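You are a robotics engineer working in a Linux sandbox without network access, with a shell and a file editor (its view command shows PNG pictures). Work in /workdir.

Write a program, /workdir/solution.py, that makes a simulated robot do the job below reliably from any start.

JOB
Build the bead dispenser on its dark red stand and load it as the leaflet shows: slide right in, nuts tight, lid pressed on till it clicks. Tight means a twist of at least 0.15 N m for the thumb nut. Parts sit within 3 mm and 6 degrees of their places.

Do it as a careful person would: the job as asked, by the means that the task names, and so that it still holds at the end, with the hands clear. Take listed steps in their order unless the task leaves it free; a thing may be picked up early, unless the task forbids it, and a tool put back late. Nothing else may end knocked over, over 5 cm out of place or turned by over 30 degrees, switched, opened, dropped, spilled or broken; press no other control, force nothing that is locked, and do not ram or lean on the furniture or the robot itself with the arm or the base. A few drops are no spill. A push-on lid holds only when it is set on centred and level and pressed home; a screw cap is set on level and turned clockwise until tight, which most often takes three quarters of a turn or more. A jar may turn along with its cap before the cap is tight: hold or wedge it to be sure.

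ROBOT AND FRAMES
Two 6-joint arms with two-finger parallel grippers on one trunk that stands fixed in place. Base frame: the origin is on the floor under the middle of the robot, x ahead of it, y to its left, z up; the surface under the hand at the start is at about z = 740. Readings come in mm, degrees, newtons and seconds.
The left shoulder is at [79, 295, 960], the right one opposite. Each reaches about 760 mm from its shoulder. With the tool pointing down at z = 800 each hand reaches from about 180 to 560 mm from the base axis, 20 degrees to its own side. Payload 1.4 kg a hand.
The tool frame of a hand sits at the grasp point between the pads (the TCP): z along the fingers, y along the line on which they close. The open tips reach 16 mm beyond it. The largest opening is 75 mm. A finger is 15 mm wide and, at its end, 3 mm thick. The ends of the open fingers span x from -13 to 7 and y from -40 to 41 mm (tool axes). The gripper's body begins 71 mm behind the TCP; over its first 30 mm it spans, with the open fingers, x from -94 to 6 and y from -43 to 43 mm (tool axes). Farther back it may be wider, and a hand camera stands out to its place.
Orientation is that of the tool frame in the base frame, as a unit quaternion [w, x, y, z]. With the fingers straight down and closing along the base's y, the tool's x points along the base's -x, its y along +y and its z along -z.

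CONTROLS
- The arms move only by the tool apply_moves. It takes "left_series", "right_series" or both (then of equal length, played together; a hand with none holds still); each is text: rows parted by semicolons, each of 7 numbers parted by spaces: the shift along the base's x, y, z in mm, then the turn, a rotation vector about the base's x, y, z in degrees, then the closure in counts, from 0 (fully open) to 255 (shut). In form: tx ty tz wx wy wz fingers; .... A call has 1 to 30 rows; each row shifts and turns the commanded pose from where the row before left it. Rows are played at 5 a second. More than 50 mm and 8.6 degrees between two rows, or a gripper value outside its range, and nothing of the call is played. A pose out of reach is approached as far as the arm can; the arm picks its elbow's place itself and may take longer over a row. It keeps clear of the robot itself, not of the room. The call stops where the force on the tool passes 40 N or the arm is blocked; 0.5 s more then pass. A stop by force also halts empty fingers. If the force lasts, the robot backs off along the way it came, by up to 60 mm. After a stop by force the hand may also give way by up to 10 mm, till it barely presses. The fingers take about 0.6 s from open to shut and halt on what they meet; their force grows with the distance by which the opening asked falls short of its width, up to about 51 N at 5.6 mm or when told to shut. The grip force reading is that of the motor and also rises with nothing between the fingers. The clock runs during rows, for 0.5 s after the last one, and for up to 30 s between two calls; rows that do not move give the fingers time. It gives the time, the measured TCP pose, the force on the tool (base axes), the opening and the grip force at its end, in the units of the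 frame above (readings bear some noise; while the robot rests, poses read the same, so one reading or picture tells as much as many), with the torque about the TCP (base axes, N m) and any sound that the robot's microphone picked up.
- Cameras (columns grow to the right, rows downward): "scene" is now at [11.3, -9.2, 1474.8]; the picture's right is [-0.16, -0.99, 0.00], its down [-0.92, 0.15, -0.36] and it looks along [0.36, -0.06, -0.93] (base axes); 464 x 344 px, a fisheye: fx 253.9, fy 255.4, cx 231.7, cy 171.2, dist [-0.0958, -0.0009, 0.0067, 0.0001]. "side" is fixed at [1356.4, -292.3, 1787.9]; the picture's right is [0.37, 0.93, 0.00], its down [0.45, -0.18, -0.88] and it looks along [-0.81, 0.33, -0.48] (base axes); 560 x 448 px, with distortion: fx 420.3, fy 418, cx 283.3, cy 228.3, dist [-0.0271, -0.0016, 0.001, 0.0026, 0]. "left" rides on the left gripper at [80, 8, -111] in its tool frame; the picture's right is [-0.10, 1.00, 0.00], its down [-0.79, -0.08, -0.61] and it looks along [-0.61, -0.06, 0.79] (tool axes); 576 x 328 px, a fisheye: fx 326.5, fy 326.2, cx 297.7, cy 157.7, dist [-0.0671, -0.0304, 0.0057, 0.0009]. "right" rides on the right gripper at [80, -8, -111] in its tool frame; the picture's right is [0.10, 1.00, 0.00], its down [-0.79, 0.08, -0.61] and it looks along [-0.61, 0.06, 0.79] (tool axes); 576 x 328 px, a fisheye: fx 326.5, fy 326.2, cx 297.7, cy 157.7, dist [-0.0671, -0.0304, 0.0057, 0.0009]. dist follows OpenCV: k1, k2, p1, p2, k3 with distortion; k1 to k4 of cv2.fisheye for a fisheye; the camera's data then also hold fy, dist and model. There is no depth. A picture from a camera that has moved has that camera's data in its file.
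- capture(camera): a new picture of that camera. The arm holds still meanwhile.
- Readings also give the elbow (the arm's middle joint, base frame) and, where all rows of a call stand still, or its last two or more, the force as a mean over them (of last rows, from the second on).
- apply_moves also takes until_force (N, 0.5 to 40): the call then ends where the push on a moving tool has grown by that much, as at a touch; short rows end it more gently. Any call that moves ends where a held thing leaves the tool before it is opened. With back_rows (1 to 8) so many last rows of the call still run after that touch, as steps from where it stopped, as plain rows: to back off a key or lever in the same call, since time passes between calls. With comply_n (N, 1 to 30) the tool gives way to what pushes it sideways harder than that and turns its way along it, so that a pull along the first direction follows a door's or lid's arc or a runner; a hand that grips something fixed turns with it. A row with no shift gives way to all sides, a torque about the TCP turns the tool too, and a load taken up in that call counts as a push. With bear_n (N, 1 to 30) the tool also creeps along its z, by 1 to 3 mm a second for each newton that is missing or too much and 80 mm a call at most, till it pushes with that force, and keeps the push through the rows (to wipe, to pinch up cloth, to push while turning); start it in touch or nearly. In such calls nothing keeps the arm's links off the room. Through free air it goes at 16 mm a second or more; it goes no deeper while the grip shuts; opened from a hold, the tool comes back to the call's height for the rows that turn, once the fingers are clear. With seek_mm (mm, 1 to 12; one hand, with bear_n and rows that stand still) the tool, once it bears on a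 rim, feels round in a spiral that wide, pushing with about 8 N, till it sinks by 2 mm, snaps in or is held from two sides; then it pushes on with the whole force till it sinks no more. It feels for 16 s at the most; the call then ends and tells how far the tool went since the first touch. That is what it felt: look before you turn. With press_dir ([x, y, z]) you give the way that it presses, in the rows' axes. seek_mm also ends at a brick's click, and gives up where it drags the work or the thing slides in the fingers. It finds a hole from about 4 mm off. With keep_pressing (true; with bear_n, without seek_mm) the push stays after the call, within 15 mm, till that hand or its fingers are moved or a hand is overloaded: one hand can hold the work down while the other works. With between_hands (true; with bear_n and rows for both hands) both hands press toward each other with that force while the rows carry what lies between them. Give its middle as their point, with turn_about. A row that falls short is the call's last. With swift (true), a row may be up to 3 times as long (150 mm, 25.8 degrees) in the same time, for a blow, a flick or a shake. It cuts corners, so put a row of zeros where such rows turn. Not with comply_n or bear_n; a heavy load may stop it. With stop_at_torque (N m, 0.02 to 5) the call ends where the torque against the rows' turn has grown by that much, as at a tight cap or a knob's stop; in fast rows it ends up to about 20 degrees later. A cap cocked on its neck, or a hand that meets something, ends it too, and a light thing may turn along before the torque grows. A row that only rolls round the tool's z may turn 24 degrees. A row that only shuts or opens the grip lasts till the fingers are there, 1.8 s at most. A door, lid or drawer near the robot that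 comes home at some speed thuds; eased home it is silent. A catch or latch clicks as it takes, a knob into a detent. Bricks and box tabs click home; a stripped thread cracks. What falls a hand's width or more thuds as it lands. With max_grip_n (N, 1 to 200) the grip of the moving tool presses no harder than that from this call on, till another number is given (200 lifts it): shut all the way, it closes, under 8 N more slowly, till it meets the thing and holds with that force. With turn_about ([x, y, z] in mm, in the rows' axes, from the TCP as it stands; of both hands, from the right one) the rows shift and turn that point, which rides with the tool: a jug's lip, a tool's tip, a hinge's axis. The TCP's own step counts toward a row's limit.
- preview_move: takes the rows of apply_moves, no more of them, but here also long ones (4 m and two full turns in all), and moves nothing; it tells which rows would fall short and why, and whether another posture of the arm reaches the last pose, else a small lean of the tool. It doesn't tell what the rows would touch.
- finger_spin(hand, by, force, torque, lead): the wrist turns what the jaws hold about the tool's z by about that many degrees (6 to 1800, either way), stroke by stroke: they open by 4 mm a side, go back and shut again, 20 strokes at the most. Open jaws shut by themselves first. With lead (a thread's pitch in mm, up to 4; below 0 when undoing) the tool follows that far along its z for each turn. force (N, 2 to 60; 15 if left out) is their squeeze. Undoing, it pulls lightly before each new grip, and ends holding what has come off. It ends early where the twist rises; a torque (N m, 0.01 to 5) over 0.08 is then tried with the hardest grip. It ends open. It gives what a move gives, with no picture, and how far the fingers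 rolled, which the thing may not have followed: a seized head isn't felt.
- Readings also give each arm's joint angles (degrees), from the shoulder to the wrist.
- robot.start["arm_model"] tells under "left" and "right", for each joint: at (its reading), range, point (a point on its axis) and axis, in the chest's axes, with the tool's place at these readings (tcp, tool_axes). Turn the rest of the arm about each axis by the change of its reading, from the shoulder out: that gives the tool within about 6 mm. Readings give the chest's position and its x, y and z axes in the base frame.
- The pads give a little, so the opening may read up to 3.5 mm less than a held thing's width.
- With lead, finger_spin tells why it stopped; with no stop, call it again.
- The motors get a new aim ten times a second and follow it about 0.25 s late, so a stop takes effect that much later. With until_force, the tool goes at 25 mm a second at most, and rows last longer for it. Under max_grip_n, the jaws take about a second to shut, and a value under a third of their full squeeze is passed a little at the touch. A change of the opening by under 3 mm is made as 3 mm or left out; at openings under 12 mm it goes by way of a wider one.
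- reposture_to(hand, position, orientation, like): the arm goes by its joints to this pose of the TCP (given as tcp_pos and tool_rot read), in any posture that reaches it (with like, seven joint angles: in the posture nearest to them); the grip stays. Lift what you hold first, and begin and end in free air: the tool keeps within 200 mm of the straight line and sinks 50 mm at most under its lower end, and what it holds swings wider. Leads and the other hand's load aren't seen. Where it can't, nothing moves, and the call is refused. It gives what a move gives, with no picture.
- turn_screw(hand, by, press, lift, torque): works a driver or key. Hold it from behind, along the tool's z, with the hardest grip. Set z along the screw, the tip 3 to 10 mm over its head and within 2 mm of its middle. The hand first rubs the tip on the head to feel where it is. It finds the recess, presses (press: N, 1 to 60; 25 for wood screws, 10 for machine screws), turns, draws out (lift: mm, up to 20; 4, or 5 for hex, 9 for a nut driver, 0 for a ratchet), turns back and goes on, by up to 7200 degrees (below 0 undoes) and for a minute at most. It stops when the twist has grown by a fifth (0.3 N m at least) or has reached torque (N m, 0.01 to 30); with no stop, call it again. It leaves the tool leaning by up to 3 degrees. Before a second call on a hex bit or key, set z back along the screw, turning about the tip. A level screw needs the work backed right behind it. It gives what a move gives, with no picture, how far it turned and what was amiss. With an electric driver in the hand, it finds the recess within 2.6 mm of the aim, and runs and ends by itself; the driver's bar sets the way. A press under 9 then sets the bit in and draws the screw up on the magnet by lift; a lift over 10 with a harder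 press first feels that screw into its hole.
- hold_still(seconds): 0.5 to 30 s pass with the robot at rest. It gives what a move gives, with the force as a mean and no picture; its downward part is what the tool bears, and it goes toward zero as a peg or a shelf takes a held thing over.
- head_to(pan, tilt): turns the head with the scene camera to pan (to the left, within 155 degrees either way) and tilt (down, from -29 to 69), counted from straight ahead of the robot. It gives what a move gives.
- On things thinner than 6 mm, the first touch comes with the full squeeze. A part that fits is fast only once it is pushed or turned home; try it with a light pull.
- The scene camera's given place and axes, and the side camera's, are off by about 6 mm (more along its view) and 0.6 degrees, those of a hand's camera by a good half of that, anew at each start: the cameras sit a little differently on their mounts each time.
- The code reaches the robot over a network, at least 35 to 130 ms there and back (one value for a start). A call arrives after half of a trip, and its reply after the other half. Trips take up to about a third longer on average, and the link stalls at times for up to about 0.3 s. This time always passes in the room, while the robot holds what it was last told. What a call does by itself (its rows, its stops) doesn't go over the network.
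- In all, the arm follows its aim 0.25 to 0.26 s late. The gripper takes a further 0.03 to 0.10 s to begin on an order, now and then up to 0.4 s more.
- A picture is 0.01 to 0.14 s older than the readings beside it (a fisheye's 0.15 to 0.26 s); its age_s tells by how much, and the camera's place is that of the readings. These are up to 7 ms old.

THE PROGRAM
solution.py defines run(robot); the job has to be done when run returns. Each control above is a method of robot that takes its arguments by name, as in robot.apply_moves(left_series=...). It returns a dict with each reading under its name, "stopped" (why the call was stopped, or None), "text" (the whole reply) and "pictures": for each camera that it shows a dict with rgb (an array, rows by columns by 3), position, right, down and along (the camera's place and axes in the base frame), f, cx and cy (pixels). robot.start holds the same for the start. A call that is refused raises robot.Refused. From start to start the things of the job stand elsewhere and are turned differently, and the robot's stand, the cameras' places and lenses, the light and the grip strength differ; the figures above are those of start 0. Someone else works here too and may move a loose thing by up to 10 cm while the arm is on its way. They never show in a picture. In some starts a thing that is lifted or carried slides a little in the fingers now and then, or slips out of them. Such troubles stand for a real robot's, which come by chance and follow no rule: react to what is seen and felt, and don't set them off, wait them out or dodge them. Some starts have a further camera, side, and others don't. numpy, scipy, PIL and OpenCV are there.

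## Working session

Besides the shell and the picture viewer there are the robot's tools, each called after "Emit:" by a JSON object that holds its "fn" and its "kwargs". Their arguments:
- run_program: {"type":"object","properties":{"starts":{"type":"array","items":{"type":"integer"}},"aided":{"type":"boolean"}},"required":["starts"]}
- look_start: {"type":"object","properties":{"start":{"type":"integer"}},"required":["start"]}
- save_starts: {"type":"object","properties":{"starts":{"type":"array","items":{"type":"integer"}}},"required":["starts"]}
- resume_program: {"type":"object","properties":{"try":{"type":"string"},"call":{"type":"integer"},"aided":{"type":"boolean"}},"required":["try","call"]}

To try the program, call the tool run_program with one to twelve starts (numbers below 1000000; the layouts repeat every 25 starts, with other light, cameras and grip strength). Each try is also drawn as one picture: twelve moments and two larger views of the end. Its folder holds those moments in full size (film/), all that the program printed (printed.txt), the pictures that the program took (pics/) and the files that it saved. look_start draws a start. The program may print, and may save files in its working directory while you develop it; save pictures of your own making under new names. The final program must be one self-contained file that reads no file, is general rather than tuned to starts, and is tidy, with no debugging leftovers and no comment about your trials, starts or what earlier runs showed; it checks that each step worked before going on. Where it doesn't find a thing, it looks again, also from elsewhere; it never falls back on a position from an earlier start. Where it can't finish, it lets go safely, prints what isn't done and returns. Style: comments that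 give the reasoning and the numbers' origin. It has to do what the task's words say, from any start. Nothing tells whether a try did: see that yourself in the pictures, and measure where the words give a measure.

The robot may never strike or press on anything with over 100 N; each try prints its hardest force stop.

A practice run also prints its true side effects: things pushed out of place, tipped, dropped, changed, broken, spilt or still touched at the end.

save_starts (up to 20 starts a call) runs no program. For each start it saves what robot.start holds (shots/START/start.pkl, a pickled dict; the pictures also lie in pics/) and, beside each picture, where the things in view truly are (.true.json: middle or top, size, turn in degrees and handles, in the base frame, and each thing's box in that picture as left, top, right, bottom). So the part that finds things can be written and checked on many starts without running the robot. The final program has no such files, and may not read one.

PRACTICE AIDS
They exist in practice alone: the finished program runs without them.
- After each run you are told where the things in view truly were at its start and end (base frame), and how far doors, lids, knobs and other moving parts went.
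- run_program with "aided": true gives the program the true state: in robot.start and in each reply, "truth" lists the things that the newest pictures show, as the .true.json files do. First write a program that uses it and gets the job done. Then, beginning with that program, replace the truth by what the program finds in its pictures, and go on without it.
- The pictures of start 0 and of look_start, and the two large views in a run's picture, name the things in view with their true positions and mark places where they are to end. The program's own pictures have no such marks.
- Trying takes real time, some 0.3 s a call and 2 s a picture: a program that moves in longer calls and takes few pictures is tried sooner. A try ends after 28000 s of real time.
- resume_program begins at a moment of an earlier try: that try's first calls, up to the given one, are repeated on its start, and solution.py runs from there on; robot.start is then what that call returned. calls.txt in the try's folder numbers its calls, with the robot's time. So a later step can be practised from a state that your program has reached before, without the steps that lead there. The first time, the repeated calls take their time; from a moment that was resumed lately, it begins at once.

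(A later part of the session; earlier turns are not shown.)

```bash
cd /workdir; cat src/a_geom.py src/b_shapes.py src/c_vision.py
```

```text
"""Builds the bead dispenser on its stand and loads it, in the leaflet's order.

Steps: slide, cover, two thumb nuts, catch cup, tube, three beads, lid.

The arms' readings are off by millimetres and degrees, while the fits have
about half a millimetre of play. So the stand, which is screwed to the table,
serves as a calibration target: every part is found, gripped and lined up by
fitting its outline in the hand cameras' pictures. The stand often lies beyond
the reach of a hand that points straight down, so grips lean; a part is set
down with the lean that it was picked up with and so stays level.

Units are mm and degrees. Poses are 4x4 matrices, in the base frame unless
said otherwise. The sizes of the stand, the parts and the hand were measured
by fitting their outlines in pictures from several sides.
"""
import collections
import functools
import itertools
import time

import cv2
import numpy as np
from scipy.optimize import least_squares
from scipy.spatial import ConvexHull
from scipy.spatial.transform import Rotation

TABLE = 740.0
UP = np.array([0.0, 0.0, 1.0])


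# ------------------------------------------------------------------ geometry

def rot(vector):
    flat = Rotation.from_rotvec(np.radians(vector).reshape(-1, 3)).as_matrix()
    return flat.reshape(np.shape(vector) + (3,))


def rotvec(R):
    return np.degrees(Rotation.from_matrix(R).as_rotvec())


def pose(p=(0, 0, 0), R=np.eye(3)):
    p, R = np.asarray(p, float), np.asarray(R, float)
    T = np.zeros(np.broadcast_shapes(p.shape[:-1], R.shape[:-2]) + (4, 4))
    T[..., :3, :3], T[..., :3, 3], T[..., 3, 3] = R, p, 1
    return T


def upright(p, yaw=0.0):
    return pose(p, rot(np.multiply.outer(yaw, UP)))


def inv(T):
    return np.linalg.inv(T)


def apply(T, points):
    return np.asarray(points, float) @ np.swapaxes(T[..., :3, :3], -1, -2) + (
        T[..., None, :3, 3] if T.ndim > 2 else T[:3, 3])


def shifted(T, by):
    return pose(by) @ T


def twist(x, centre):
    """A turn by x[3:] about `centre`, then a shift by x[:3]."""
    R = rot(x[3:])
    return pose(x[:3] + centre - R @ centre, R)


def difference(A, B):
    """The shift and the turn that take pose B to pose A."""
    return np.r_[A[:3, 3] - B[:3, 3], rotvec(A[:3, :3] @ B[:3, :3].T)]


def nudged(T, x):
    return twist(np.asarray(x, float), T[:3, 3]) @ T


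def yaw_of(T):
    return np.degrees(np.arctan2(T[1, 0], T[0, 0]))


def tilt_of(T):
    return np.degrees(np.arccos(np.clip(T[..., 2, 2], -1, 1)))


def wrap(angle, period=360.0):
    return (angle + period / 2) % period - period / 2


def norm(v):
    v = np.asarray(v)
    return np.sqrt(np.einsum("...i,...i", v, v))


def ramp(x, zero, one):
    return np.clip((x - zero) / (one - zero), 0, 1)


# ---------------------------------------------------------------- kinematics
# Link sizes and joint ranges are those of robot.start["arm_model"], turned to
# all-zero readings. The "hand frame" has the tool's axes, but its origin is
# the pinch point, 8 mm beyond the TCP: the parts are only 13 to 20 mm high,
# and so they are held half way between the TCP and the fingertips.

SIDE = {"left": 1, "right": -1}
PINCH = pose([0, 0, 8.0])
JOINT_LOW = np.array([-148.0, -88, 2, -88, 2, -118])
JOINT_HIGH = np.array([173.0, 118, 175, 88, 178, 118])
UPPER_ARM, FOREARM, WRIST_LINK = 264.0, np.hypot(60, 245), 74.0
WRIST_IN_HAND = np.array([-44.0, 0, -174.3])


def shoulder(side):
    return np.array([60.0, 300.0 * SIDE[side], 960.0])


def forward(side, q):
    """The hand frame at joint angles q."""
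    s = SIDE[side]
    points = shoulder(side) + [[0, 0, 0], [20, 0, 0], [20, 0, 264], [-40, 0, 509],
                               [-40, 0, 583], [-40, 0, 583]]
    axes = np.array([[0, 0, -s], [0, 1, 0], [0, 1, 0], [0, 1, 0], [-s, 0, 0], [0, 1, 0]])
    T = np.eye(4)
    for point, R in zip(points, rot(axes * np.asarray(q)[:, None])):
        T = T @ pose(point - R @ point, R)
    R = np.array([[1.0, 0, 0], [0, 0, -s], [0, s, 0]])
    return T @ pose(points[5] - R @ WRIST_IN_HAND, R)


def joints(side, T):
    """Joint angles for one or many hand poses; out of reach the elbow is straight."""
    x, z = T[..., :3, 0], T[..., :3, 2]
    wrist = T[..., :3, 3] + T[..., :3, :3] @ WRIST_IN_HAND - shoulder(side)
    azimuth = np.arctan2(wrist[..., 1], wrist[..., 0])
    out = np.stack([np.cos(azimuth), np.sin(azimuth), 0 * azimuth], -1)
    pitch = np.arctan2((z * out).sum(-1), z[..., 2]) % (2 * np.pi)
    sideways = np.arcsin(np.clip((z * np.cross(UP, out)).sum(-1), -1, 1))
    r = norm(wrist[..., :2]) - 20 - WRIST_LINK * np.sin(pitch)
    h = wrist[..., 2] - WRIST_LINK * np.cos(pitch)
    c = (r * r + h * h - UPPER_ARM ** 2 - FOREARM ** 2) / (2 * UPPER_ARM * FOREARM)
    bend = np.arccos(np.clip(c, -1, 1))
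    q2 = np.arctan2(r, h) - np.arctan2(FOREARM * np.sin(bend), UPPER_ARM + FOREARM * np.cos(bend))
    q3 = bend + np.arctan2(60, 245)
    x0 = out * np.cos(pitch)[..., None] - UP * np.sin(pitch)[..., None]
    roll = np.arctan2((x * np.cross(z, x0)).sum(-1), (x * x0).sum(-1))
    s = SIDE[side]
    return np.degrees(np.stack([-s * azimuth, q2, q3, pitch - q2 - q3,
                                np.pi / 2 + s * sideways, -s * roll], -1))


def hand_at(point, yaw, lean):
    """Hand pose with level jaws, fingers leaning from straight down toward `yaw`."""
    yaw, lean = np.broadcast_arrays(np.asarray(yaw, float), np.asarray(lean, float))
    turn = rot(np.multiply.outer(yaw, UP)) @ rot(np.multiply.outer(lean, [0, -1.0, 0]))
    return pose(point, turn @ np.diag([-1.0, 1, -1]))


def bearing(side, point):
    d = np.asarray(point)[:2] - shoulder(side)[:2]
    return np.degrees(np.arctan2(d[1], d[0]))


def radius(side, point):
    return norm(np.asarray(point)[..., :2] - shoulder(side)[:2])


# -------------------------------------------------------------------- shapes
# A shape is a set of convex solids, each of one colour, and of edges. Edge
# samples are rows of point, tangent and a flag: a crease (1) shows even with
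# the same colour on both sides; other edges count only where colours differ.

NOTHING, RED, WOOD, PURPLE, GREEN, DARK, BRASS, WHITE, CLEAR, HAND = range(10)
FACETS = 24


def solid(planes):
    """Pads a convex solid's planes (outward normal, offset) to a common count."""
    planes = np.asarray(planes, float)
    return planes[np.minimum(np.arange(FACETS + 2), len(planes) - 1)]


def box(x0, x1, y0, y1, z0, z1):
    return solid([[-1, 0, 0, x0], [1, 0, 0, -x1], [0, -1, 0, y0],
                  [0, 1, 0, -y1], [0, 0, -1, z0], [0, 0, 1, -z1]])


def cylinder(r, z0, z1, x=0.0, y=0.0, taper=0.0):
    """An upright cylinder; with `taper` its radius shrinks by that much toward the top."""
    a = np.arange(FACETS) * 2 * np.pi / FACETS
    c, s, k = np.cos(a), np.sin(a), taper / (z1 - z0)
    return solid(np.vstack([np.c_[c, s, k + 0 * a, -0.996 * r - c * x - s * y - k * z0],
                            [[0, 0, -1, z0], [0, 0, 1, -z1]]]))


def hull(points):
    return solid(np.unique(ConvexHull(points).equations.round(5), axis=0))


def line(a, b, n, trim=3.0, crease=0):
    a, b = np.array(a, float), np.array(b, float)
    t = (b - a) / norm(b - a)
    along = np.linspace(trim, norm(b - a) - trim, n)
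    return np.c_[a + along[:, None] * t, np.tile([*t, crease], (n, 1))]


def outline(corners, z, trim=3.0, crease=0):
    sides = zip(corners, corners[1:] + corners[:1])
    return np.vstack([line((*a, z), (*b, z), 3 + int(norm(np.subtract(a, b)) / 7), trim, crease)
                      for a, b in sides])


def corners_of(x0, x1, y0, y1):
    return [(x0, y0), (x1, y0), (x1, y1), (x0, y1)]


def circle(r, z, x=0.0, y=0.0, n=36, crease=0):
    a = np.arange(n) * 2 * np.pi / n
    c, s = np.cos(a), np.sin(a)
    return np.c_[x + r * c, y + r * s, z + 0 * a, -s, c, 0 * a, crease + 0 * a]


class Shape:
    """Solids and edges in a frame of their own, with z = 0 at the underside."""

    def __init__(self):
        self.solids, self.colours, self.edges, self.rounds, self.ball = [], [], [], [], None

    def block(self, colour, x0, x1, y0, y1, z0, z1, trim=3.0):
        self.add(colour, box(x0, x1, y0, y1, z0, z1))
        corners = corners_of(x0, x1, y0, y1)
        self.edges += [outline(corners, z0, trim), outline(corners, z1, trim)]
        if z1 - z0 > 15:
            self.edges += [line((*c, z0), (*c, z1), int((z1 - z0) / 5)) for c in corners]
        return self

    def round(self, colour, r, z0, z1, x=0.0, y=0.0, crease=0):
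        self.add(colour, cylinder(r, z0, z1, x, y))
        n = 40 if r > 9 else 20 if r > 5 else 10
        self.edges += [circle(r, z0, x, y, n, crease), circle(r, z1, x, y, n, crease)]
        self.rounds.append((r, z0, z1, x, y))
        return self

    def bevel(self, colour, r, z0, z1, taper, crease=0):
        self.edges.append(circle(r - taper, z1, crease=crease))
        return self.add(colour, cylinder(r, z0, z1, taper=taper))

    def rim(self, r, z):
        self.edges.append(circle(r, z, n=28, crease=1))
        return self

    def hole(self, r, z, x=0.0, y=0.0):
        self.edges.append(circle(r, z, x, y, 28 if r > 9 else 12))
        return self.add(DARK, cylinder(r, z - 0.1, z + 0.05, x, y))

    def add(self, colour, planes):
        self.solids.append(planes)
        self.colours.append(colour)
        return self

    def joined(self, other, offset):
        """This shape with another one set on it."""
        new = Shape()
        new.solids = self.solids + [s @ pose(-np.array(offset)) for s in other.solids]
        new.colours = self.colours + other.colours
        new.edges = self.edges + [e + [*offset, 0, 0, 0, 0] for e in other.edges]
        x, y, z = offset
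        new.rounds = self.rounds + [np.add(r, (0, z, z, x, y)) for r in other.rounds]
        return new

    def seen_from(self, eye):
        """Edge samples and solids; round things' flanks depend on the viewpoint."""
        edges, solids, colours = list(self.edges), list(self.solids), list(self.colours)
        for r, z0, z1, x, y in self.rounds:
            d = eye[:2] - [x, y]
            spread = np.arccos(min(1.0, r / max(norm(d), 1e-6)))
            for a in np.arctan2(d[1], d[0]) + np.array([spread, -spread]):
                foot = (x + r * np.cos(a), y + r * np.sin(a))
                edges.append(line((*foot, z0), (*foot, z1), 2 + int((z1 - z0) / 4), 1.0))
        if self.ball:
            # A ball looks like a disc that faces the eye.
            r = self.ball
            d = norm(eye - r * UP)
            z = (eye - r * UP) / d
            x = np.cross(z, [0.6, 0.8, 0.0])
            x /= norm(x)
            T = pose(r * UP + z * r * r / d, np.c_[x, np.cross(z, x), z])
            rim = circle(r * np.sqrt(1 - (r / d) ** 2), 0)
            edges.append(np.c_[apply(T, rim[:, :3]), rim[:, 3:6] @ T[:3, :3].T, rim[:, 6]])
            solids.append(cylinder(r, -0.1, 0.1) @ inv(T))
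            colours.append(PURPLE)
        return np.vstack(edges), np.array(solids), colours


# The stand's frame: origin on the table under the middle of the block, x along
# the channel toward its open end, y away from the side with the chute.
BOARD_TOP, CHANNEL_FLOOR, BLOCK_TOP, COVER_TOP, STUD_TOP = 4.0, 60.0, 81.7, 87.7, 98.0
STUDS = ((45.0, 28.0), (-45.0, -28.0))
RING, RING_TOP = (33.7, -75.7), 9.0
SLIDE_HOME, SOCKET_TOP, TUBE_TOP, LID_HOME = 17.0, COVER_TOP + 14.6, COVER_TOP + 82, COVER_TOP + 76.2
NUT_TOP, NUT_STARTED = 13.9, 5.3    # a nut's height, and how far up it is where its thread starts
BEAD = 9.7                          # a bead's radius


def stand_shape():
    s = Shape()
    s.add(WOOD, box(-75, 75, -107.8, 49.8, 0, BOARD_TOP))
    s.edges.append(outline(corners_of(-75, 75, -107.8, 49.8), BOARD_TOP, 4))
    s.add(RED, box(-59.8, 59.8, -39.8, 39.8, BOARD_TOP, CHANNEL_FLOOR))
    for wall in ((-59.8, 59.8, -39.8, -17.5), (-59.8, 59.8, 17.5, 39.8), (-59.8, -50.3, -20, 20)):
        s.add(RED, box(*wall, CHANNEL_FLOOR, BLOCK_TOP))
    corners = corners_of(-59.8, 59.8, -39.8, 39.8)
    channel = [(59.8, 17.5), (-50.3, 17.5), (-50.3, -17.5), (59.8, -17.5)]
    s.edges += [outline(corners, BOARD_TOP, 4), outline(corners, BLOCK_TOP - 0.2)]
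    s.edges += [line((*a, BLOCK_TOP - 0.2), (*b, BLOCK_TOP - 0.2), 10, 4, crease=1)
                for a, b in zip(channel, channel[1:])]
    s.edges += [line((*c, BOARD_TOP), (*c, BLOCK_TOP), 14, 4) for c in corners]
    s.add(PURPLE, box(20.5, 47.5, -53, -30, BOARD_TOP, 30))
    for x, y in STUDS:
        s.round(WHITE, 3, BLOCK_TOP, STUD_TOP, x, y)
    return s.hole(11.6, CHANNEL_FLOOR, 34.0)


def slide_shape():
    s = Shape().block(WOOD, -67.4, 67.4, -16.9, 16.9, 0, 21.4).hole(11.3, 21.4, -17.5)
    return s.round(PURPLE, 7.8, 27.5, 35.8, 56.5).add(PURPLE, cylinder(6.5, 21.4, 37, 56.5))


def cover_shape():
    s = Shape().block(PURPLE, -58, 58, -40, 40, 0, 6, trim=8).round(PURPLE, 17.8, 6, 20.6)
    return s.hole(14.2, 20.6).rim(17.79, 20.6)


def nut_shape():
    s = Shape().round(BRASS, 10.75, 5.45, NUT_TOP).hole(3.13, NUT_TOP).rim(10.74, NUT_TOP)
    return s.round(BRASS, 6.95, 0, 5.45).hole(3.13, 0.04).rim(6.94, 0)


def cup_shape():
    return Shape().round(GREEN, 22, 0, 18.1).rim(19.3, 18.1)


def tube_shape():
    return Shape().round(CLEAR, 13.8, 0, 70.9).round(WHITE, 20, 70.9, 76.2).round(WHITE, 17.4, 76.2, 82).rim(14.9, 82)


def lid_shape():
    return Shape().round(PURPLE, 20.6, 0, 10.6).bevel(PURPLE, 20.6, 10.6, 12.9, 1.5, crease=1)


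def bead_shape():
    s = Shape()
    s.ball = BEAD
    return s


def finger_shape(opening):
    """The fingers' outline from the hand camera, in the hand frame."""
    s = Shape()
    for side in (1, -1):
        def at(x, out, z):
            return x, side * (opening / 2 + out), z - PINCH[2, 3]
        s.edges += [line(at(6.6, 2.6, 12.4), at(6.6, 5.4, -3), 10, 0, 1),
                    line(at(6.6, 6.85, -12), at(6.6, 11.6, -24), 6, 0, 1),
                    line(at(-19.85, 0.6, 0), at(-33.8, 0.6, -22), 12, 0, 1),
                    line(at(6.1, 0.6, 13.9), at(6.1, 1.2, 13.9), 4, 0, 1)]
    return s.add(HAND, box(0, 1, 0, 1, -400, -399))


@functools.lru_cache(maxsize=64)
def hand_solids(opening):
    """What the hand hides from its own camera, 1.5 mm larger all round."""
    solids = [box(-94, 8.5, -70, 70, -110, -62)]
    profile = ((8.5, -1.2, 17), (8.5, 4, 17), (-5, -1.2, 17), (-5, 4, 17), (-21, -1.2, 1),
               (8.5, -1.2, -60), (8.5, 24, -60), (8.5, 22, -40), (-62, -1.2, -60), (-62, 22, -60))
    for side in (1, -1):
        solids.append(hull([(x, side * (opening / 2 + out), z - PINCH[2, 3])
                            for x, out, z in profile]))
    return np.array(solids)


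SHAPES = {"slide": slide_shape(), "cover": cover_shape(), "nut": nut_shape(), "cup": cup_shape(),
          "tube": tube_shape(), "bead": bead_shape(), "lid": lid_shape(),
          "rest": Shape().block(WOOD, -75, 75, -25, 25, 0, 12)}


# -------------------------------------------------------------------- vision

def first_hits(rays, solids):
    """Which solid each unit ray from the origin meets first (-1: none), and how far off."""
    planes = np.float32(solids.swapaxes(0, 1))
    slope = (planes[..., :3].reshape(-1, 3) @ np.float32(rays.T)).reshape(*planes.shape[:2], -1)
    t = -planes[..., 3:] / (slope + 1e-12)
    enter = (t * (slope < 0)).max(0)
    distance = np.where(enter < np.where(slope < 0, np.inf, t).min(0), enter, np.inf)
    nearest = distance.min(0)
    return np.where(np.isfinite(nearest), distance.argmin(0), -1), nearest


def sample(image, uv, how=cv2.INTER_LINEAR):
    uv = uv.astype(np.float32)
    return cv2.remap(image, uv[..., 0], uv[..., 1], how, borderMode=cv2.BORDER_REPLICATE)


class Lens:
    """The fisheye model of the head and hand cameras, in camera axes."""

    def __init__(self, picture):
        self.f = np.array([picture["f"], picture.get("fy", picture["f"])])
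        self.centre = np.array([picture["cx"], picture["cy"]])
        self.k = np.r_[np.asarray(picture.get("dist", [0] * 4), float)[3::-1], 1.0]
        self.size = np.array(picture["rgb"].shape[1::-1])

    def project(self, points):
        r = np.maximum(norm(points[..., :2]), 1e-9)
        angle = np.minimum(np.arctan2(r, points[..., 2]), 1.25)
        scale = angle * np.polyval(self.k, angle ** 2) / r
        return self.centre + self.f * points[..., :2] * scale[..., None]

    def rays(self, uv):
        xy = (uv - self.centre) / self.f
        angle = d = np.maximum(norm(xy), 1e-9)
        for _ in range(10):
            angle = np.minimum(d / np.polyval(self.k, angle ** 2), 1.3)
        return np.concatenate([xy * (np.sin(angle) / d)[..., None], np.cos(angle)[..., None]], -1)

    def coarse_rays(self):
        return self.rays(np.stack(np.meshgrid(*[np.arange(0.0, n, 4) for n in self.size]), -1))

    def shows(self, points, border=4):
        # Beyond 58 degrees off the axis the lens is dark and smeared.
        uv = self.project(points)
        return (((uv > border) & (uv < self.size - 1 - border)).all(-1)
                & (points[..., 2] > np.cos(np.radians(58)) * norm(points)))


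def camera_pose(picture):
    u, _, v = np.linalg.svd(np.array([picture["right"], picture["down"], picture["along"]]).T)
    return pose(picture["position"], u @ v)


class Fit:
    """A fitted pose, the share of the outline that was found, and its covariance."""

    def __init__(self, T, score=0.0, count=0, cov=None):
        self.T, self.score, self.count, self.cov = T, score, count, cov


class View:
    """One picture, with its camera's pose and the solids that block its sight."""

    # Brightness, red against green and blue against yellow. Colour counts for
    # more than brightness, so that shadows make weaker edges than things do.
    MIX = np.array([[0.33, 0.33, 0.33], [0.9, -0.9, 0], [-0.45, -0.45, 0.9]], np.float32)

    def __init__(self, picture, T, hand=None, opening=0.0):
        self.lens, self.T, self.hand, self.opening = Lens(picture), T, hand, opening
        rgb = cv2.GaussianBlur(picture["rgb"].astype(np.float32) / 255, (0, 0), 0.6)
        self.mixed = rgb @ self.MIX.T
        hue, saturation, value = cv2.split(cv2.cvtColor(rgb, cv2.COLOR_RGB2HSV))
        self.vivid = saturation * value / (value + 0.04)

        def tint(middle, half, pale, full):
            return ramp(np.abs(wrap(hue - middle)), half + 10, half) * ramp(self.vivid, pale, full)

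        # How much each pixel looks like each colour. Hues hold under any light;
        # glare only makes things paler. White and clear things have no map.
        self.looks = np.zeros((HAND + 1,) + hue.shape, np.float32)
        self.looks[RED] = tint(351, 13, 0.2, 0.42)
        self.looks[WOOD] = tint(38, 16, 0.12, 0.32)
        self.looks[BRASS] = tint(42, 12, 0.3, 0.5)
        self.looks[PURPLE] = tint(278, 24, 0.08, 0.26)
        # The catch cup's green has a hue near 150, that of the capsule cups near 130.
        self.looks[GREEN] = tint(150, 30, 0.2, 0.42) * ramp(hue, 122, 146)
        self.looks[DARK] = -np.log(self.mixed[..., 0] + 0.05) / 0.8

    def move_to(self, T):
        """Takes T as the camera's pose; the hand goes along."""
        if self.hand is not None:
            self.hand = T @ inv(self.T) @ self.hand
        self.T = T

    def surroundings(self, others=()):
        """Solids in camera axes, and colours, of the hand and of (shape, pose) pairs."""
        solids, colours = [np.zeros((0, FACETS + 2, 4))], []
        if self.hand is not None:
            solids.append(hand_solids(self.opening) @ inv(self.hand) @ self.T)
            colours += [HAND] * len(solids[-1])
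        for shape, T in others:
            local = inv(T) @ self.T
            _, own, own_colours = shape.seen_from(local[:3, 3])
            solids.append(own @ local)
            colours += own_colours
        return np.concatenate(solids), colours

    def scene(self, shape, T, around):
        """A shape's edges (own frame); all solids (camera axes), its own first;
        their colours, with that of the void at the end; and which are its own."""
        local = inv(T) @ self.T
        edges, solids, colours = shape.seen_from(local[:3, 3])
        own = np.arange(len(colours) + len(around[1]) + 1) < len(colours)
        return edges, np.concatenate([solids @ local, around[0]]), np.array(colours + around[1] + [NOTHING]), own

    def in_picture(self, edges, T):
        """Pixels and pixel normals of edge samples."""
        local = inv(self.T) @ T
        uv = self.lens.project(apply(local, edges[:, :3]))
        along = self.lens.project(apply(local, edges[:, :3] + 0.5 * edges[:, 3:6])) - uv
        return uv, along[:, ::-1] * [1, -1] / (norm(along)[:, None] + 1e-9)

    def visible_edges(self, shape, T, around):
        """The edge samples in sight, and the colours due on their two sides."""
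        edges, solids, colours, own = self.scene(shape, T, around)
        points = apply(inv(self.T) @ T, edges[:, :3])
        keep = self.lens.shows(points)
        edges, points = edges[keep], points[keep]
        uv, normal = self.in_picture(edges, T)
        rays = self.lens.rays(np.concatenate([uv - 0.6 * normal, uv + 0.6 * normal]))
        hit, distance = (a.reshape(2, -1) for a in first_hits(rays, solids))
        sides, covered = colours[hit], distance < norm(points) - 2.5
        # In sight: one side at least lies open, and nothing else is in front on either.
        keep = ~covered.all(0) & ~(covered & ~own[hit]).any(0) & (sides != HAND).all(0)
        keep &= (sides[0] != sides[1]) | (edges[:, 6] > 0)
        return edges[keep], sides[:, keep]

    def hidden(self, shape, T, others):
        """Whether the loose parts among `others`, which start with the stand, hide much of a shape's outline."""
        seen, whole = (len(self.visible_edges(shape, T, self.surroundings(some))[0]) for some in (others, others[:1]))
        return seen < 0.65 * whole

    def find_edges(self, uv, normal, sides, spread):
        """Offset along its normal, in pixels, of the likeliest edge; and its weight."""
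        reach = np.ceil(2.5 * spread + 3)
        steps = np.arange(-reach, reach + 0.1, 0.5)
        grid = uv[:, None] + steps[:, None] * normal[:, None]
        along = 1.2 * (normal[:, ::-1] * [1, -1])[:, None]
        profile = sum(sample(self.mixed, grid + k * along, cv2.INTER_CUBIC) for k in (-1, 0, 1)) / 3
        strength = norm(profile[:, 6:-2] - profile[:, 2:-6])
        strength /= 0.7 * profile[..., 0].mean(1, keepdims=True) + 0.15
        # An edge is likelier where the expected colours lie on the expected sides.
        agree = np.zeros_like(strength)
        for colour in set(sides.ravel()) - {NOTHING, WHITE, CLEAR, BRASS}:
            look = sample(self.looks[colour], grid)
            sign = (sides[1] == colour).astype(float) - (sides[0] == colour)
            agree += sign[:, None] * (look[:, 8:] - look[:, :-8])
        plain = (sides[0] == sides[1]) | np.isin(sides, (WHITE, CLEAR, BRASS)).any(0)
        agree = np.clip(2 * agree + np.where(plain, 0.7, 0.25)[:, None], 0, 1)
        steps, inner = steps[5:-5], strength[:, 1:-1]
        peak = (inner >= strength[:, :-2]) & (inner > strength[:, 2:])
        merit = peak * ramp(inner, 0.02, 0.4) ** 0.5 * agree[:, 1:-1] * np.exp(-0.5 * (steps / spread) ** 2)
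        i, j = np.arange(len(uv)), merit.argmax(1)
        a, b, c = strength[i, j], strength[i, j + 1], strength[i, j + 2]
        weight = ramp(b, 0.03, 0.12) * agree[i, j + 1] * (merit[i, j] > 0)
        offset = steps[j] + 0.25 * (a - c) / np.minimum(a - 2 * b + c, -1e-6)
        return np.where(weight > 0, offset, 0), weight

    def fit(self, shape, T0, doubt, others=(), spread=4.0, centre=None):
        """Fits a shape's outline, starting at the pose T0.

        `doubt` gives the standard deviations of T0 along and about the base
        axes (turning about `centre`), or its covariance; `spread` is the likely
        error in pixels.
        """
        centre = T0[:3, 3] if centre is None else centre
        around, prior = self.surroundings(others), np.linalg.inv(doubt if np.ndim(doubt) > 1 else np.diag(np.square(doubt)))
        x, T = np.zeros(6), T0
        spreads = [s for s in (16, 11, 8, 5.5, 4, 3, 2) if s <= spread] + [1.5, 1.2, 1.0]
        for k, s in enumerate(spreads):
            if k % 3 == 0 or k == len(spreads) - 1:
                edges, sides = self.visible_edges(shape, T, around)
            if len(edges) < 8:
                return Fit(T0)
            uv, normal = self.in_picture(edges, T)
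            offset, weight = self.find_edges(uv, normal, sides, s)
            points, to_camera = apply(T, edges[:, :3]), inv(self.T)
            moves = [np.broadcast_to(a, points.shape) for a in np.eye(3)]
            moves += [np.cross(np.radians(a), points - centre - x[:3]) for a in np.eye(3)]
            J = np.stack([((self.lens.project(apply(to_camera, points + 0.01 * m)) - uv) * normal).sum(1)
                          for m in moves], 1) / 0.01
            step = np.zeros(6)
            for k in range(5):
                # Cauchy weights let stray edges fade; a sample is good to about s pixels.
                w = weight / (1 + ((offset - J @ step) / ((0.5 if k else 2) * s)) ** 2) / s ** 2
                H = J.T @ (J * w[:, None]) + prior
                step = np.linalg.solve(H, J.T @ (w * offset) - prior @ x)
            x = x + step
            T = twist(x, centre) @ T0
        score = (weight * (np.abs(offset - J @ step) < 0.9)).mean()
        return Fit(T, score, len(edges), np.linalg.inv(H))

    def fit_around(self, shape, T0, doubt, shifts, others=(), spread=4.0, centre=None):
        """The best of the fits that start `shifts` mm to either side across the line of sight."""
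        best = Fit(T0)
        for a, b in sorted(itertools.product(shifts, shifts), key=norm):
            start = shifted(T0, self.T[:3, :2] @ [a, b])
            found = self.fit(shape, start, doubt, others, spread, centre)
            if found.score * found.count ** 0.5 > 1.03 * best.score * best.count ** 0.5:
                best = found
            if best.score > 0.8:
                break
        return best

    def colour_match(self, shape, T, colour, others=()):
        """How much the shape's visible area looks like `colour`, how much the band
        around it does, and which share of the area is in sight."""
        edges, solids, colours, own = self.scene(shape, T, self.surroundings(others))
        uv = self.lens.project(apply(inv(self.T) @ T, edges[:, :3]))
        low, high = uv.min(0), uv.max(0)
        pad = 0.12 * (high - low).max() + 2
        grid = np.stack(np.meshgrid(*np.linspace(low - pad, high + pad, 26).T), -1)
        rays = self.lens.rays(grid.reshape(-1, 2))
        alone = first_hits(rays, solids[own[:-1]])[0]
        hit, shown = first_hits(rays, solids)[0], self.lens.shows(rays, 1)
        look = sample(self.looks[colour], grid).ravel()
        inside = shown & own[hit] & (colours[hit] == colour)
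        outside = shown & (alone < 0) & ~np.isin(colours[hit], (colour, HAND))
        return (look[inside].sum() / max(inside.sum(), 1), look[outside].sum() / max(outside.sum(), 1),
                inside.sum() / max((colours[alone] == colour).sum(), 1))

    def expected(self, others):
        """The colour that known things give every fourth pixel; HAND also beyond the lens's rim."""
        solids, colours = self.surroundings(others)
        rays = self.lens.coarse_rays()
        hit = np.array([first_hits(row, solids)[0] for row in rays])
        return np.where(self.lens.shows(rays, 1), np.array(colours + [NOTHING])[hit], HAND)

    def at(self, image, points, shrunk=1):
        """One of the view's images, read where the points show."""
        return sample(image, self.lens.project(apply(inv(self.T), points))[None] / shrunk)[0]

    def on_level(self, uv, z):
        """Where the pixels' rays meet the level z."""
        rays = self.lens.rays(np.asarray(uv, float)) @ self.T[:3, :3].T
        return self.T[:3, 3] + rays * ((z - self.T[2, 3]) / np.minimum(rays[..., 2:], -1e-3))
```

```bash
cd /workdir; cat src/d_arm.py src/e_plan.py
```

```text
# ---------------------------------------------------------------------- arms

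class Stuck(Exception):
    """A step can't be finished."""


class Lost(Exception):
    """A part isn't where it was thought to be: moved, missed or dropped."""

    def __init__(self, part, why):
        super().__init__(f"{part.kind}: {why}")
        self.part = part


def between(side, A, B, step, straight=True):
    """Hand poses from A (left out) to B, on a straight line or by the joints.

    They lie at most `step` mm apart, and turn by a degree per 4.5 mm of that.
    """
    d, qa, qb = difference(B, A), joints(side, A), joints(side, B)
    n = 1
    for _ in range(6):
        poses = [nudged(A, d * t) if straight else forward(side, qa + (qb - qa) * t) for t in np.linspace(0, 1, n + 1)]
        steps = np.array([difference(b, a) for a, b in zip(poses, poses[1:])])
        excess = max(norm(steps[:, :3]).max() / step, norm(steps[:, 3:]).max() / min(8, step / 4.5))
        if excess <= 1:
            break
        n = int(np.ceil(n * excess))
    return poses[1:]


def closure_for(opening):
    return int(round(np.clip(255 * (1 - opening / 75), 0, 255)))


class Arm:
    """One arm: what it was told, what it reads and where the hand truly is.

    The true hand follows from the readings by six joint offsets and a shift of
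    the arm's base, which are fitted to sightings of the stand, and by the play
    in the first joint. That leaves about 1 mm; the last picture corrects it.
    """

    # Spread of the offsets (degrees) and of the shift (mm), and the play to either side.
    SPREAD, PLAY = np.array([1.2, 0.6, 0.6, 2, 2, 3, 16, 14, 4]), 0.12
    # The controller keeps these balls around the hand off these prisms, the core of the
    # robot's beam and the feet of its arms; fitted to the answers of preview_move.
    BODY = [(5, 0, 0, 125, 425, 0, 840), (60, 300, 0, 0, 0, 45, 960), (60, -300, 0, 0, 0, 45, 960)]
    GUARD = np.array([(-8, 0, -10, 50), (-55, 0, -45, 92), (-44, 0, -143, 128)])

    def __init__(self, robot, side):
        self.robot, self.side = robot, side
        self.errors, self.sightings = np.zeros(9), []
        self.slop, self.swing = 0.0, None   # the first joint's place in its play, and its reading
        self.take(robot.start)
        self.aim, self.closure = self.read, 0
        self.bias = np.zeros(6)             # added to commands, against friction and sag
        self.local = np.eye(4)              # the last picture's correction
        self.anchored = False               # whether that comes from the stand
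        self.lens = Lens(robot.start["pictures"][side])
        self.nominal = inv(self.read) @ camera_pose(robot.start["pictures"][side])
        self.mount = self.nominal           # the camera's true pose in the hand frame
        self.held = None                    # the part in hand
        self.grasp = np.eye(4)              # its pose there
        self.view = None                    # the last view from this hand

    def take(self, reply, passed=()):
        """Notes a reply's readings; the hand got there through the poses `passed`."""
        w, x, y, z = reply[self.side + "_tool_rot"]
        R = Rotation.from_quat([x, y, z, w]).as_matrix()
        self.read = pose(reply[self.side + "_tcp_pos"], R) @ PINCH
        self.opening = reply[self.side + "_opening"]
        self.reply = reply
        for swing in joints(self.side, np.array([*passed, self.read]))[:, 0]:
            if self.swing is not None:
                self.slop = np.clip(self.slop - 0.5 * (swing - self.swing), -self.PLAY, self.PLAY)
            self.swing = swing

    def angles(self):
        return joints(self.side, self.read) + [self.slop, 0, 0, 0, 0, 0]

    def model(self, q, errors=None):
        errors = self.errors if errors is None else errors
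        return shifted(forward(self.side, q + errors[:6]), errors[6:])

    @property
    def hand(self):
        return self.local @ self.model(self.angles())

    def learn(self, q, hand, fit):
        """Adds a sighting: at the joint angles q, `fit` to the stand put the hand here."""
        # Each counts as good to 1 mm and 0.25 degrees at best, taken at the stand.
        weight = np.linalg.cholesky(np.linalg.inv(fit.cov + np.diag([1, 1, 1, 0.06, 0.06, 0.06]))).T
        self.sightings.append((q, inv(hand) @ fit.T, fit.T, weight))

        def misfits(errors):
            found = [w @ difference(self.model(q, errors) @ seen, stand) for q, seen, stand, w in self.sightings]
            return np.concatenate([errors / self.SPREAD] + [e / (1 + e @ e / 16) ** 0.25 for e in found])

        self.errors = least_squares(misfits, self.errors, max_nfev=4).x

    def seen_at(self, hand):
        """Takes the hand's true pose from a picture; a held part goes along."""
        self.local = hand @ inv(self.model(self.angles()))
        if self.held:
            self.held.T = hand @ self.grasp

    def unbiased(self, T):
        """The reading at which the true hand is at T."""
        T = shifted(inv(self.local) @ T, -self.errors[6:])
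        return forward(self.side, joints(self.side, T) - self.errors[:6])

    def slack(self, T):
        """Degrees left to the nearest joint limit at the true hand poses T.

        The elbow is straight at 14 degrees. Within 10 degrees of that, friction
        reads as tens of newtons, so this counts as the limit; and the bend
        counts by a third, as the last degrees add next to no reach. The robot's
        own body is a limit too, with 3 mm of room for a degree.
        """
        q = joints(self.side, shifted(T, -self.errors[6:])) - self.errors[:6]
        room = (gaps(apply(T, self.GUARD[:, :3]), self.BODY, table=False) - self.GUARD[:, 3]).min(-1)
        return np.minimum(np.minimum(q - JOINT_LOW, JOINT_HIGH - q).min(-1), np.minimum(q[..., 2] - 24, room) / 3)

    def play(self, aims, **options):
        """Plays one row per commanded pose. Returns why it was stopped, or None."""
        for first in range(0, len(aims), 30):
            rows, part = [], aims[first:first + 30]
            for aim in part:
                step = difference(aim @ inv(PINCH), self.aim @ inv(PINCH))
                rows.append(" ".join(f"{v:.3f}" for v in step) + f" {self.closure}")
                self.aim = aim
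            reply = self.robot.apply_moves(**{self.side + "_series": "; ".join(rows)}, **options)
            # A row that falls short is the call's last, too.
            stopped = reply["stopped"] or ("out of reach" if "out of reach" in reply["text"] else "")
            self.take(reply, [T for T in part if not stopped and norm(T[:3, 3] - self.aim[:3, 3]) > 8])
            if stopped:
                # After a stop the command is where the hand has got to.
                self.aim = self.read
            if self.held and ("left the tool" in stopped or self.opening < GRIPS[self.held.kind][1] - 7):
                raise Lost(self.unhand(), "it slipped out of the fingers")
            if stopped:
                return stopped
        return None

    def resync(self, share):
        """Moves the command, as it is remembered, toward the readings.

        The robot's own command shifts where a row falls short, and creeps by
        tenths of a millimetre a call. In free air the hand rests near it.
        """
        self.aim = nudged(self.aim, share * difference(self.read, self.aim))

    def unhand(self):
        """Notes that the hand is empty, and gives the part that it held."""
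        part, part.T = self.held, self.hand @ self.grasp
        self.held, self.grasp, self.bias = None, np.eye(4), np.zeros(6)
        return part

    def go(self, *poses, step=12.0, **options):
        """Moves the true hand through poses on straight lines."""
        aims = [self.aim]
        for T in poses:
            aim = nudged(self.unbiased(T) @ self.grasp, self.bias) @ inv(self.grasp)
            aims += between(self.side, aims[-1], aim, step)
        return self.play(aims[1:], **options)

    def settle(self, T, within=0.6, lever=0.0, tries=6):
        """Corrects until the readings put the hand at T, or gives up. Errors are
        taken at the held part, if any; `lever` is how far from there, in mm, a
        turn about the vertical still matters.

        Friction scatters each stop by about 0.5 mm (1 mm in height), so only a
        part of each error is fed back.
        """
        for _ in range(tries):
            error = difference(T @ self.grasp, self.hand @ self.grasp)
            if np.hypot(norm(error[:2]), lever * np.radians(error[5])) < within and abs(error[2]) < 2 * within:
                return True
            self.bias = np.clip(self.bias + 0.6 * error, -6, 6)
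            self.go(T)
        return False

    def jaws(self, opening, **options):
        """Sets the opening and waits for the fingers."""
        self.closure = closure_for(opening)
        return self.play([self.aim] * 2, **options)

    def picture(self):
        """A view from the hand, placed where the hand is thought to be."""
        # A picture is up to 0.26 s old, so the hand rests a little longer first.
        time.sleep(0.25)
        picture = self.robot.capture(camera=self.side)["pictures"][self.side]
        self.read = camera_pose(picture) @ inv(self.nominal)
        self.view = View(picture, self.hand @ self.mount, self.hand, self.opening)
        self.seen_at(self.hand)
        return self.view


# ------------------------------------------------------------------ planning
# Obstacles are upright prisms with rounded corners that stand on the table:
# rows of x, y, yaw, half length, half width, corner radius and top. The hand
# is a set of balls: rows of x, y, z and radius in the hand frame.

def prism(T, x=0.0, y=0.0, half=(0.0, 0.0), corner=0.0, top=0.0):
    p = apply(T, [x, y, top])
    return [p[0], p[1], yaw_of(T), *half, corner, p[2]]


def hand_balls(side, opening):
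    # Fingers: x and z from the TCP, and half the thickness there.
    finger = np.array([(5, 12.5, 2), (0, 14, 2), (4, 0, 3), (-10, 0, 3), (3, -11, 4), (-19, -11, 4),
                       (1, -22, 6), (-14, -22, 6), (-28, -22, 6), (-3, -42, 10), (-26, -42, 10),
                       (-50, -44, 10), (-3, -62, 10), (-68, -54, 10), (-85, -60, 10)], float)
    balls = [(x, s * (opening / 2 + r), z, r) for x, z, r in finger for s in (1, -1)]
    balls += [(x, y, z, 10) for x in (-84, -57, -30, -4) for y in (-36, 0, 36) for z in (-80, -115)]
    # The camera, its stalk and the wrist get a few mm more than their size.
    balls += [(83, 8 * SIDE[side], -115, 22), (55, 0, -125, 18), (25, 0, -130, 18), (-44, 0, -166, 55)]
    return np.array(balls) - [0, 0, PINCH[2, 3], 0]


def gaps(points, prisms, table=True):
    """Distance of each point to the nearest prism or the table."""
    nearest = points[..., 2] - TABLE if table else np.full(points.shape[:-1], 999.0)
    for x, y, yaw, a, b, corner, top in prisms:
        c, s = np.cos(np.radians(yaw)), np.sin(np.radians(yaw))
        dx, dy = points[..., 0] - x, points[..., 1] - y
        u, v = np.abs(c * dx + s * dy) - a, np.abs(c * dy - s * dx) - b
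        beside = np.hypot(np.maximum(u, 0), np.maximum(v, 0)) + np.minimum(np.maximum(u, v), 0) - corner
        above = points[..., 2] - top
        nearest = np.minimum(nearest, np.where((beside > 0) & (above > 0), np.hypot(beside, above),
                                               np.maximum(beside, above)))
    return nearest


def clearance(hands, balls, prisms):
    """The least gap, for each hand pose, between its balls and the obstacles."""
    return (gaps(apply(hands, balls[:, :3]), prisms) - balls[:, 3]).min(-1)


def tip_depth(lean):
    """How far the fingertips reach below the pinch point."""
    c, s = np.cos(np.radians(lean)), np.sin(np.radians(lean))
    return np.maximum(8 * c - 5 * np.minimum(s, 0), 6 * c + 7 * s)


def way_up(arm, T, z):
    """Poses from T up to the height z, drawn in only as far as the reach demands."""
    inward = -upright([0, 0, 0], bearing(arm.side, T[:3, 3]))[:3, 0]
    poses, pull = [T], 0.0
    for rise in np.arange(10, z - T[2, 3] + 10, 10):
        pulls = pull + np.arange(0, 12, 2)
        options = pose(T[:3, 3] + rise * UP + np.outer(pulls, inward), T[:3, :3])
        k = np.argmax(np.minimum(arm.slack(options), 3))
        poses.append(options[k])
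        pull = pulls[k]
    return poses


def route(arm, start, goal, balls, prisms, lowest=0):
    """The lowest way that keeps clear, as closely spaced poses; else the clearest."""
    best, ends = None, np.array([start, goal])
    at_ends = np.minimum(clearance(ends, balls, prisms), 25) - 3
    for z in [TABLE + height for height in (0, 70, 110, 150, 190, 230, 280) if height >= lowest]:
        up, down = way_up(arm, start, z), way_up(arm, goal, z)
        path = np.array(up + between(arm.side, up[-1], down[-1], 12, straight=False) + down[-2::-1])
        # 25 mm allow for lag and cut corners; near the ends less has to do.
        away = norm(path[:, None, :3, 3] - ends[:, :3, 3])
        need = np.minimum((at_ends + 0.25 * away).min(1), 25)
        spare = np.minimum(clearance(path, balls, prisms) - need, 10 * arm.slack(path)).min()
        if spare >= 0:
            return path
        if best is None or spare > best[0]:
            best = spare, path
    return best[1]


# Every part is gripped on something round, so the hand may come from any side.
# Per kind: where that lies along the part's x, its width, and the height on the
# part that the fingertips have to stay above.
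GRIPS = {"slide": (56.5, 15.8, 21.4), "cover": (0, 35.6, 6.0), "nut": (0, 21.7, 1.0),
         "cup": (0, 44.0, 7.5), "tube": (0, 40.0, 63.5), "bead": (0, 20.0, 2.5), "lid": (0, 41.5, 0.5)}
# Leaning outward reaches farther; leaning back keeps the camera off the robot's beam.
YAWS, LEANS = np.arange(0, 360, 5), np.arange(-25, 51, 5)
HOVER = 40.0


def levelled(kind, T):
    """A part's pose without its tilt, unless that is more than a fit's error of 4 degrees."""
    return T if tilt_of(T) > 4 and kind != "bead" else upright(T[:3, 3], yaw_of(T))


def grip_pose(kind, T, yaw, lean):
    """The hand that grips a part at T; `yaw` and `lean` count in the part's frame."""
    x, _, floor = GRIPS[kind]
    height = floor + 1.5 + tip_depth(np.clip(lean, -50, 50))
    if kind == "nut" and tilt_of(T) > 150:
        height = NUT_TOP - floor - 1.5 - tip_depth(wrap(lean - 180))
    return T @ hand_at([x, 0, 0] + np.multiply.outer(height, UP), yaw, lean)


def grip_costs(arm, kind, T, prisms, clutter=(), spare=7.0, leans=LEANS):
    """A cost for each of YAWS by `leans`; infinite where the hand can't get there.

    The jaws are open by `spare` mm a side. Little lean, room at the joints and
    room around the hand all count in a grip's favour.
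    """
    hands = grip_pose(kind, T, YAWS[:, None], leans)
    room = np.minimum(arm.slack(hands), arm.slack(shifted(hands, HOVER * UP)))
    ok = room > 1
    # The stand's thin board is no obstacle: on it the fingertips just stop 2 mm early.
    near = [p for p in prisms if p[6] > TABLE + BOARD_TOP + 1 and gaps(T[:3, 3], [p], table=False) < 240]
    balls = hand_balls(arm.side, GRIPS[kind][1] + 2 * spare)
    hands, room, tips = hands[ok], room[ok], balls[:, 2] > -35
    points = apply(hands, balls[:, :3])
    # On an upright part the grip's height already keeps the fingertips off the table.
    height = points[..., 2] - TABLE + tips * (9 if tilt_of(T) < 4 else 1)
    gap = (np.minimum(gaps(points, near, table=False), height) - balls[:, 3]).min(-1)
    loose = (gaps(points[:, tips], clutter, table=False) - balls[tips, 3]).min(-1)
    cost = np.full(ok.shape, np.inf)
    cost[ok] = (np.where(gap > 0.5, 4 * ramp(gap, 8, 0), np.inf) + 4 * ramp(loose, 5, -3)
                + (180 - tilt_of(hands)) / 10 + (hands[:, 2, 0] > 0.04)
                + 3 * ramp(room, 12, 3.5) + 30 * ramp(room, 3.5, 1))
    return cost
```

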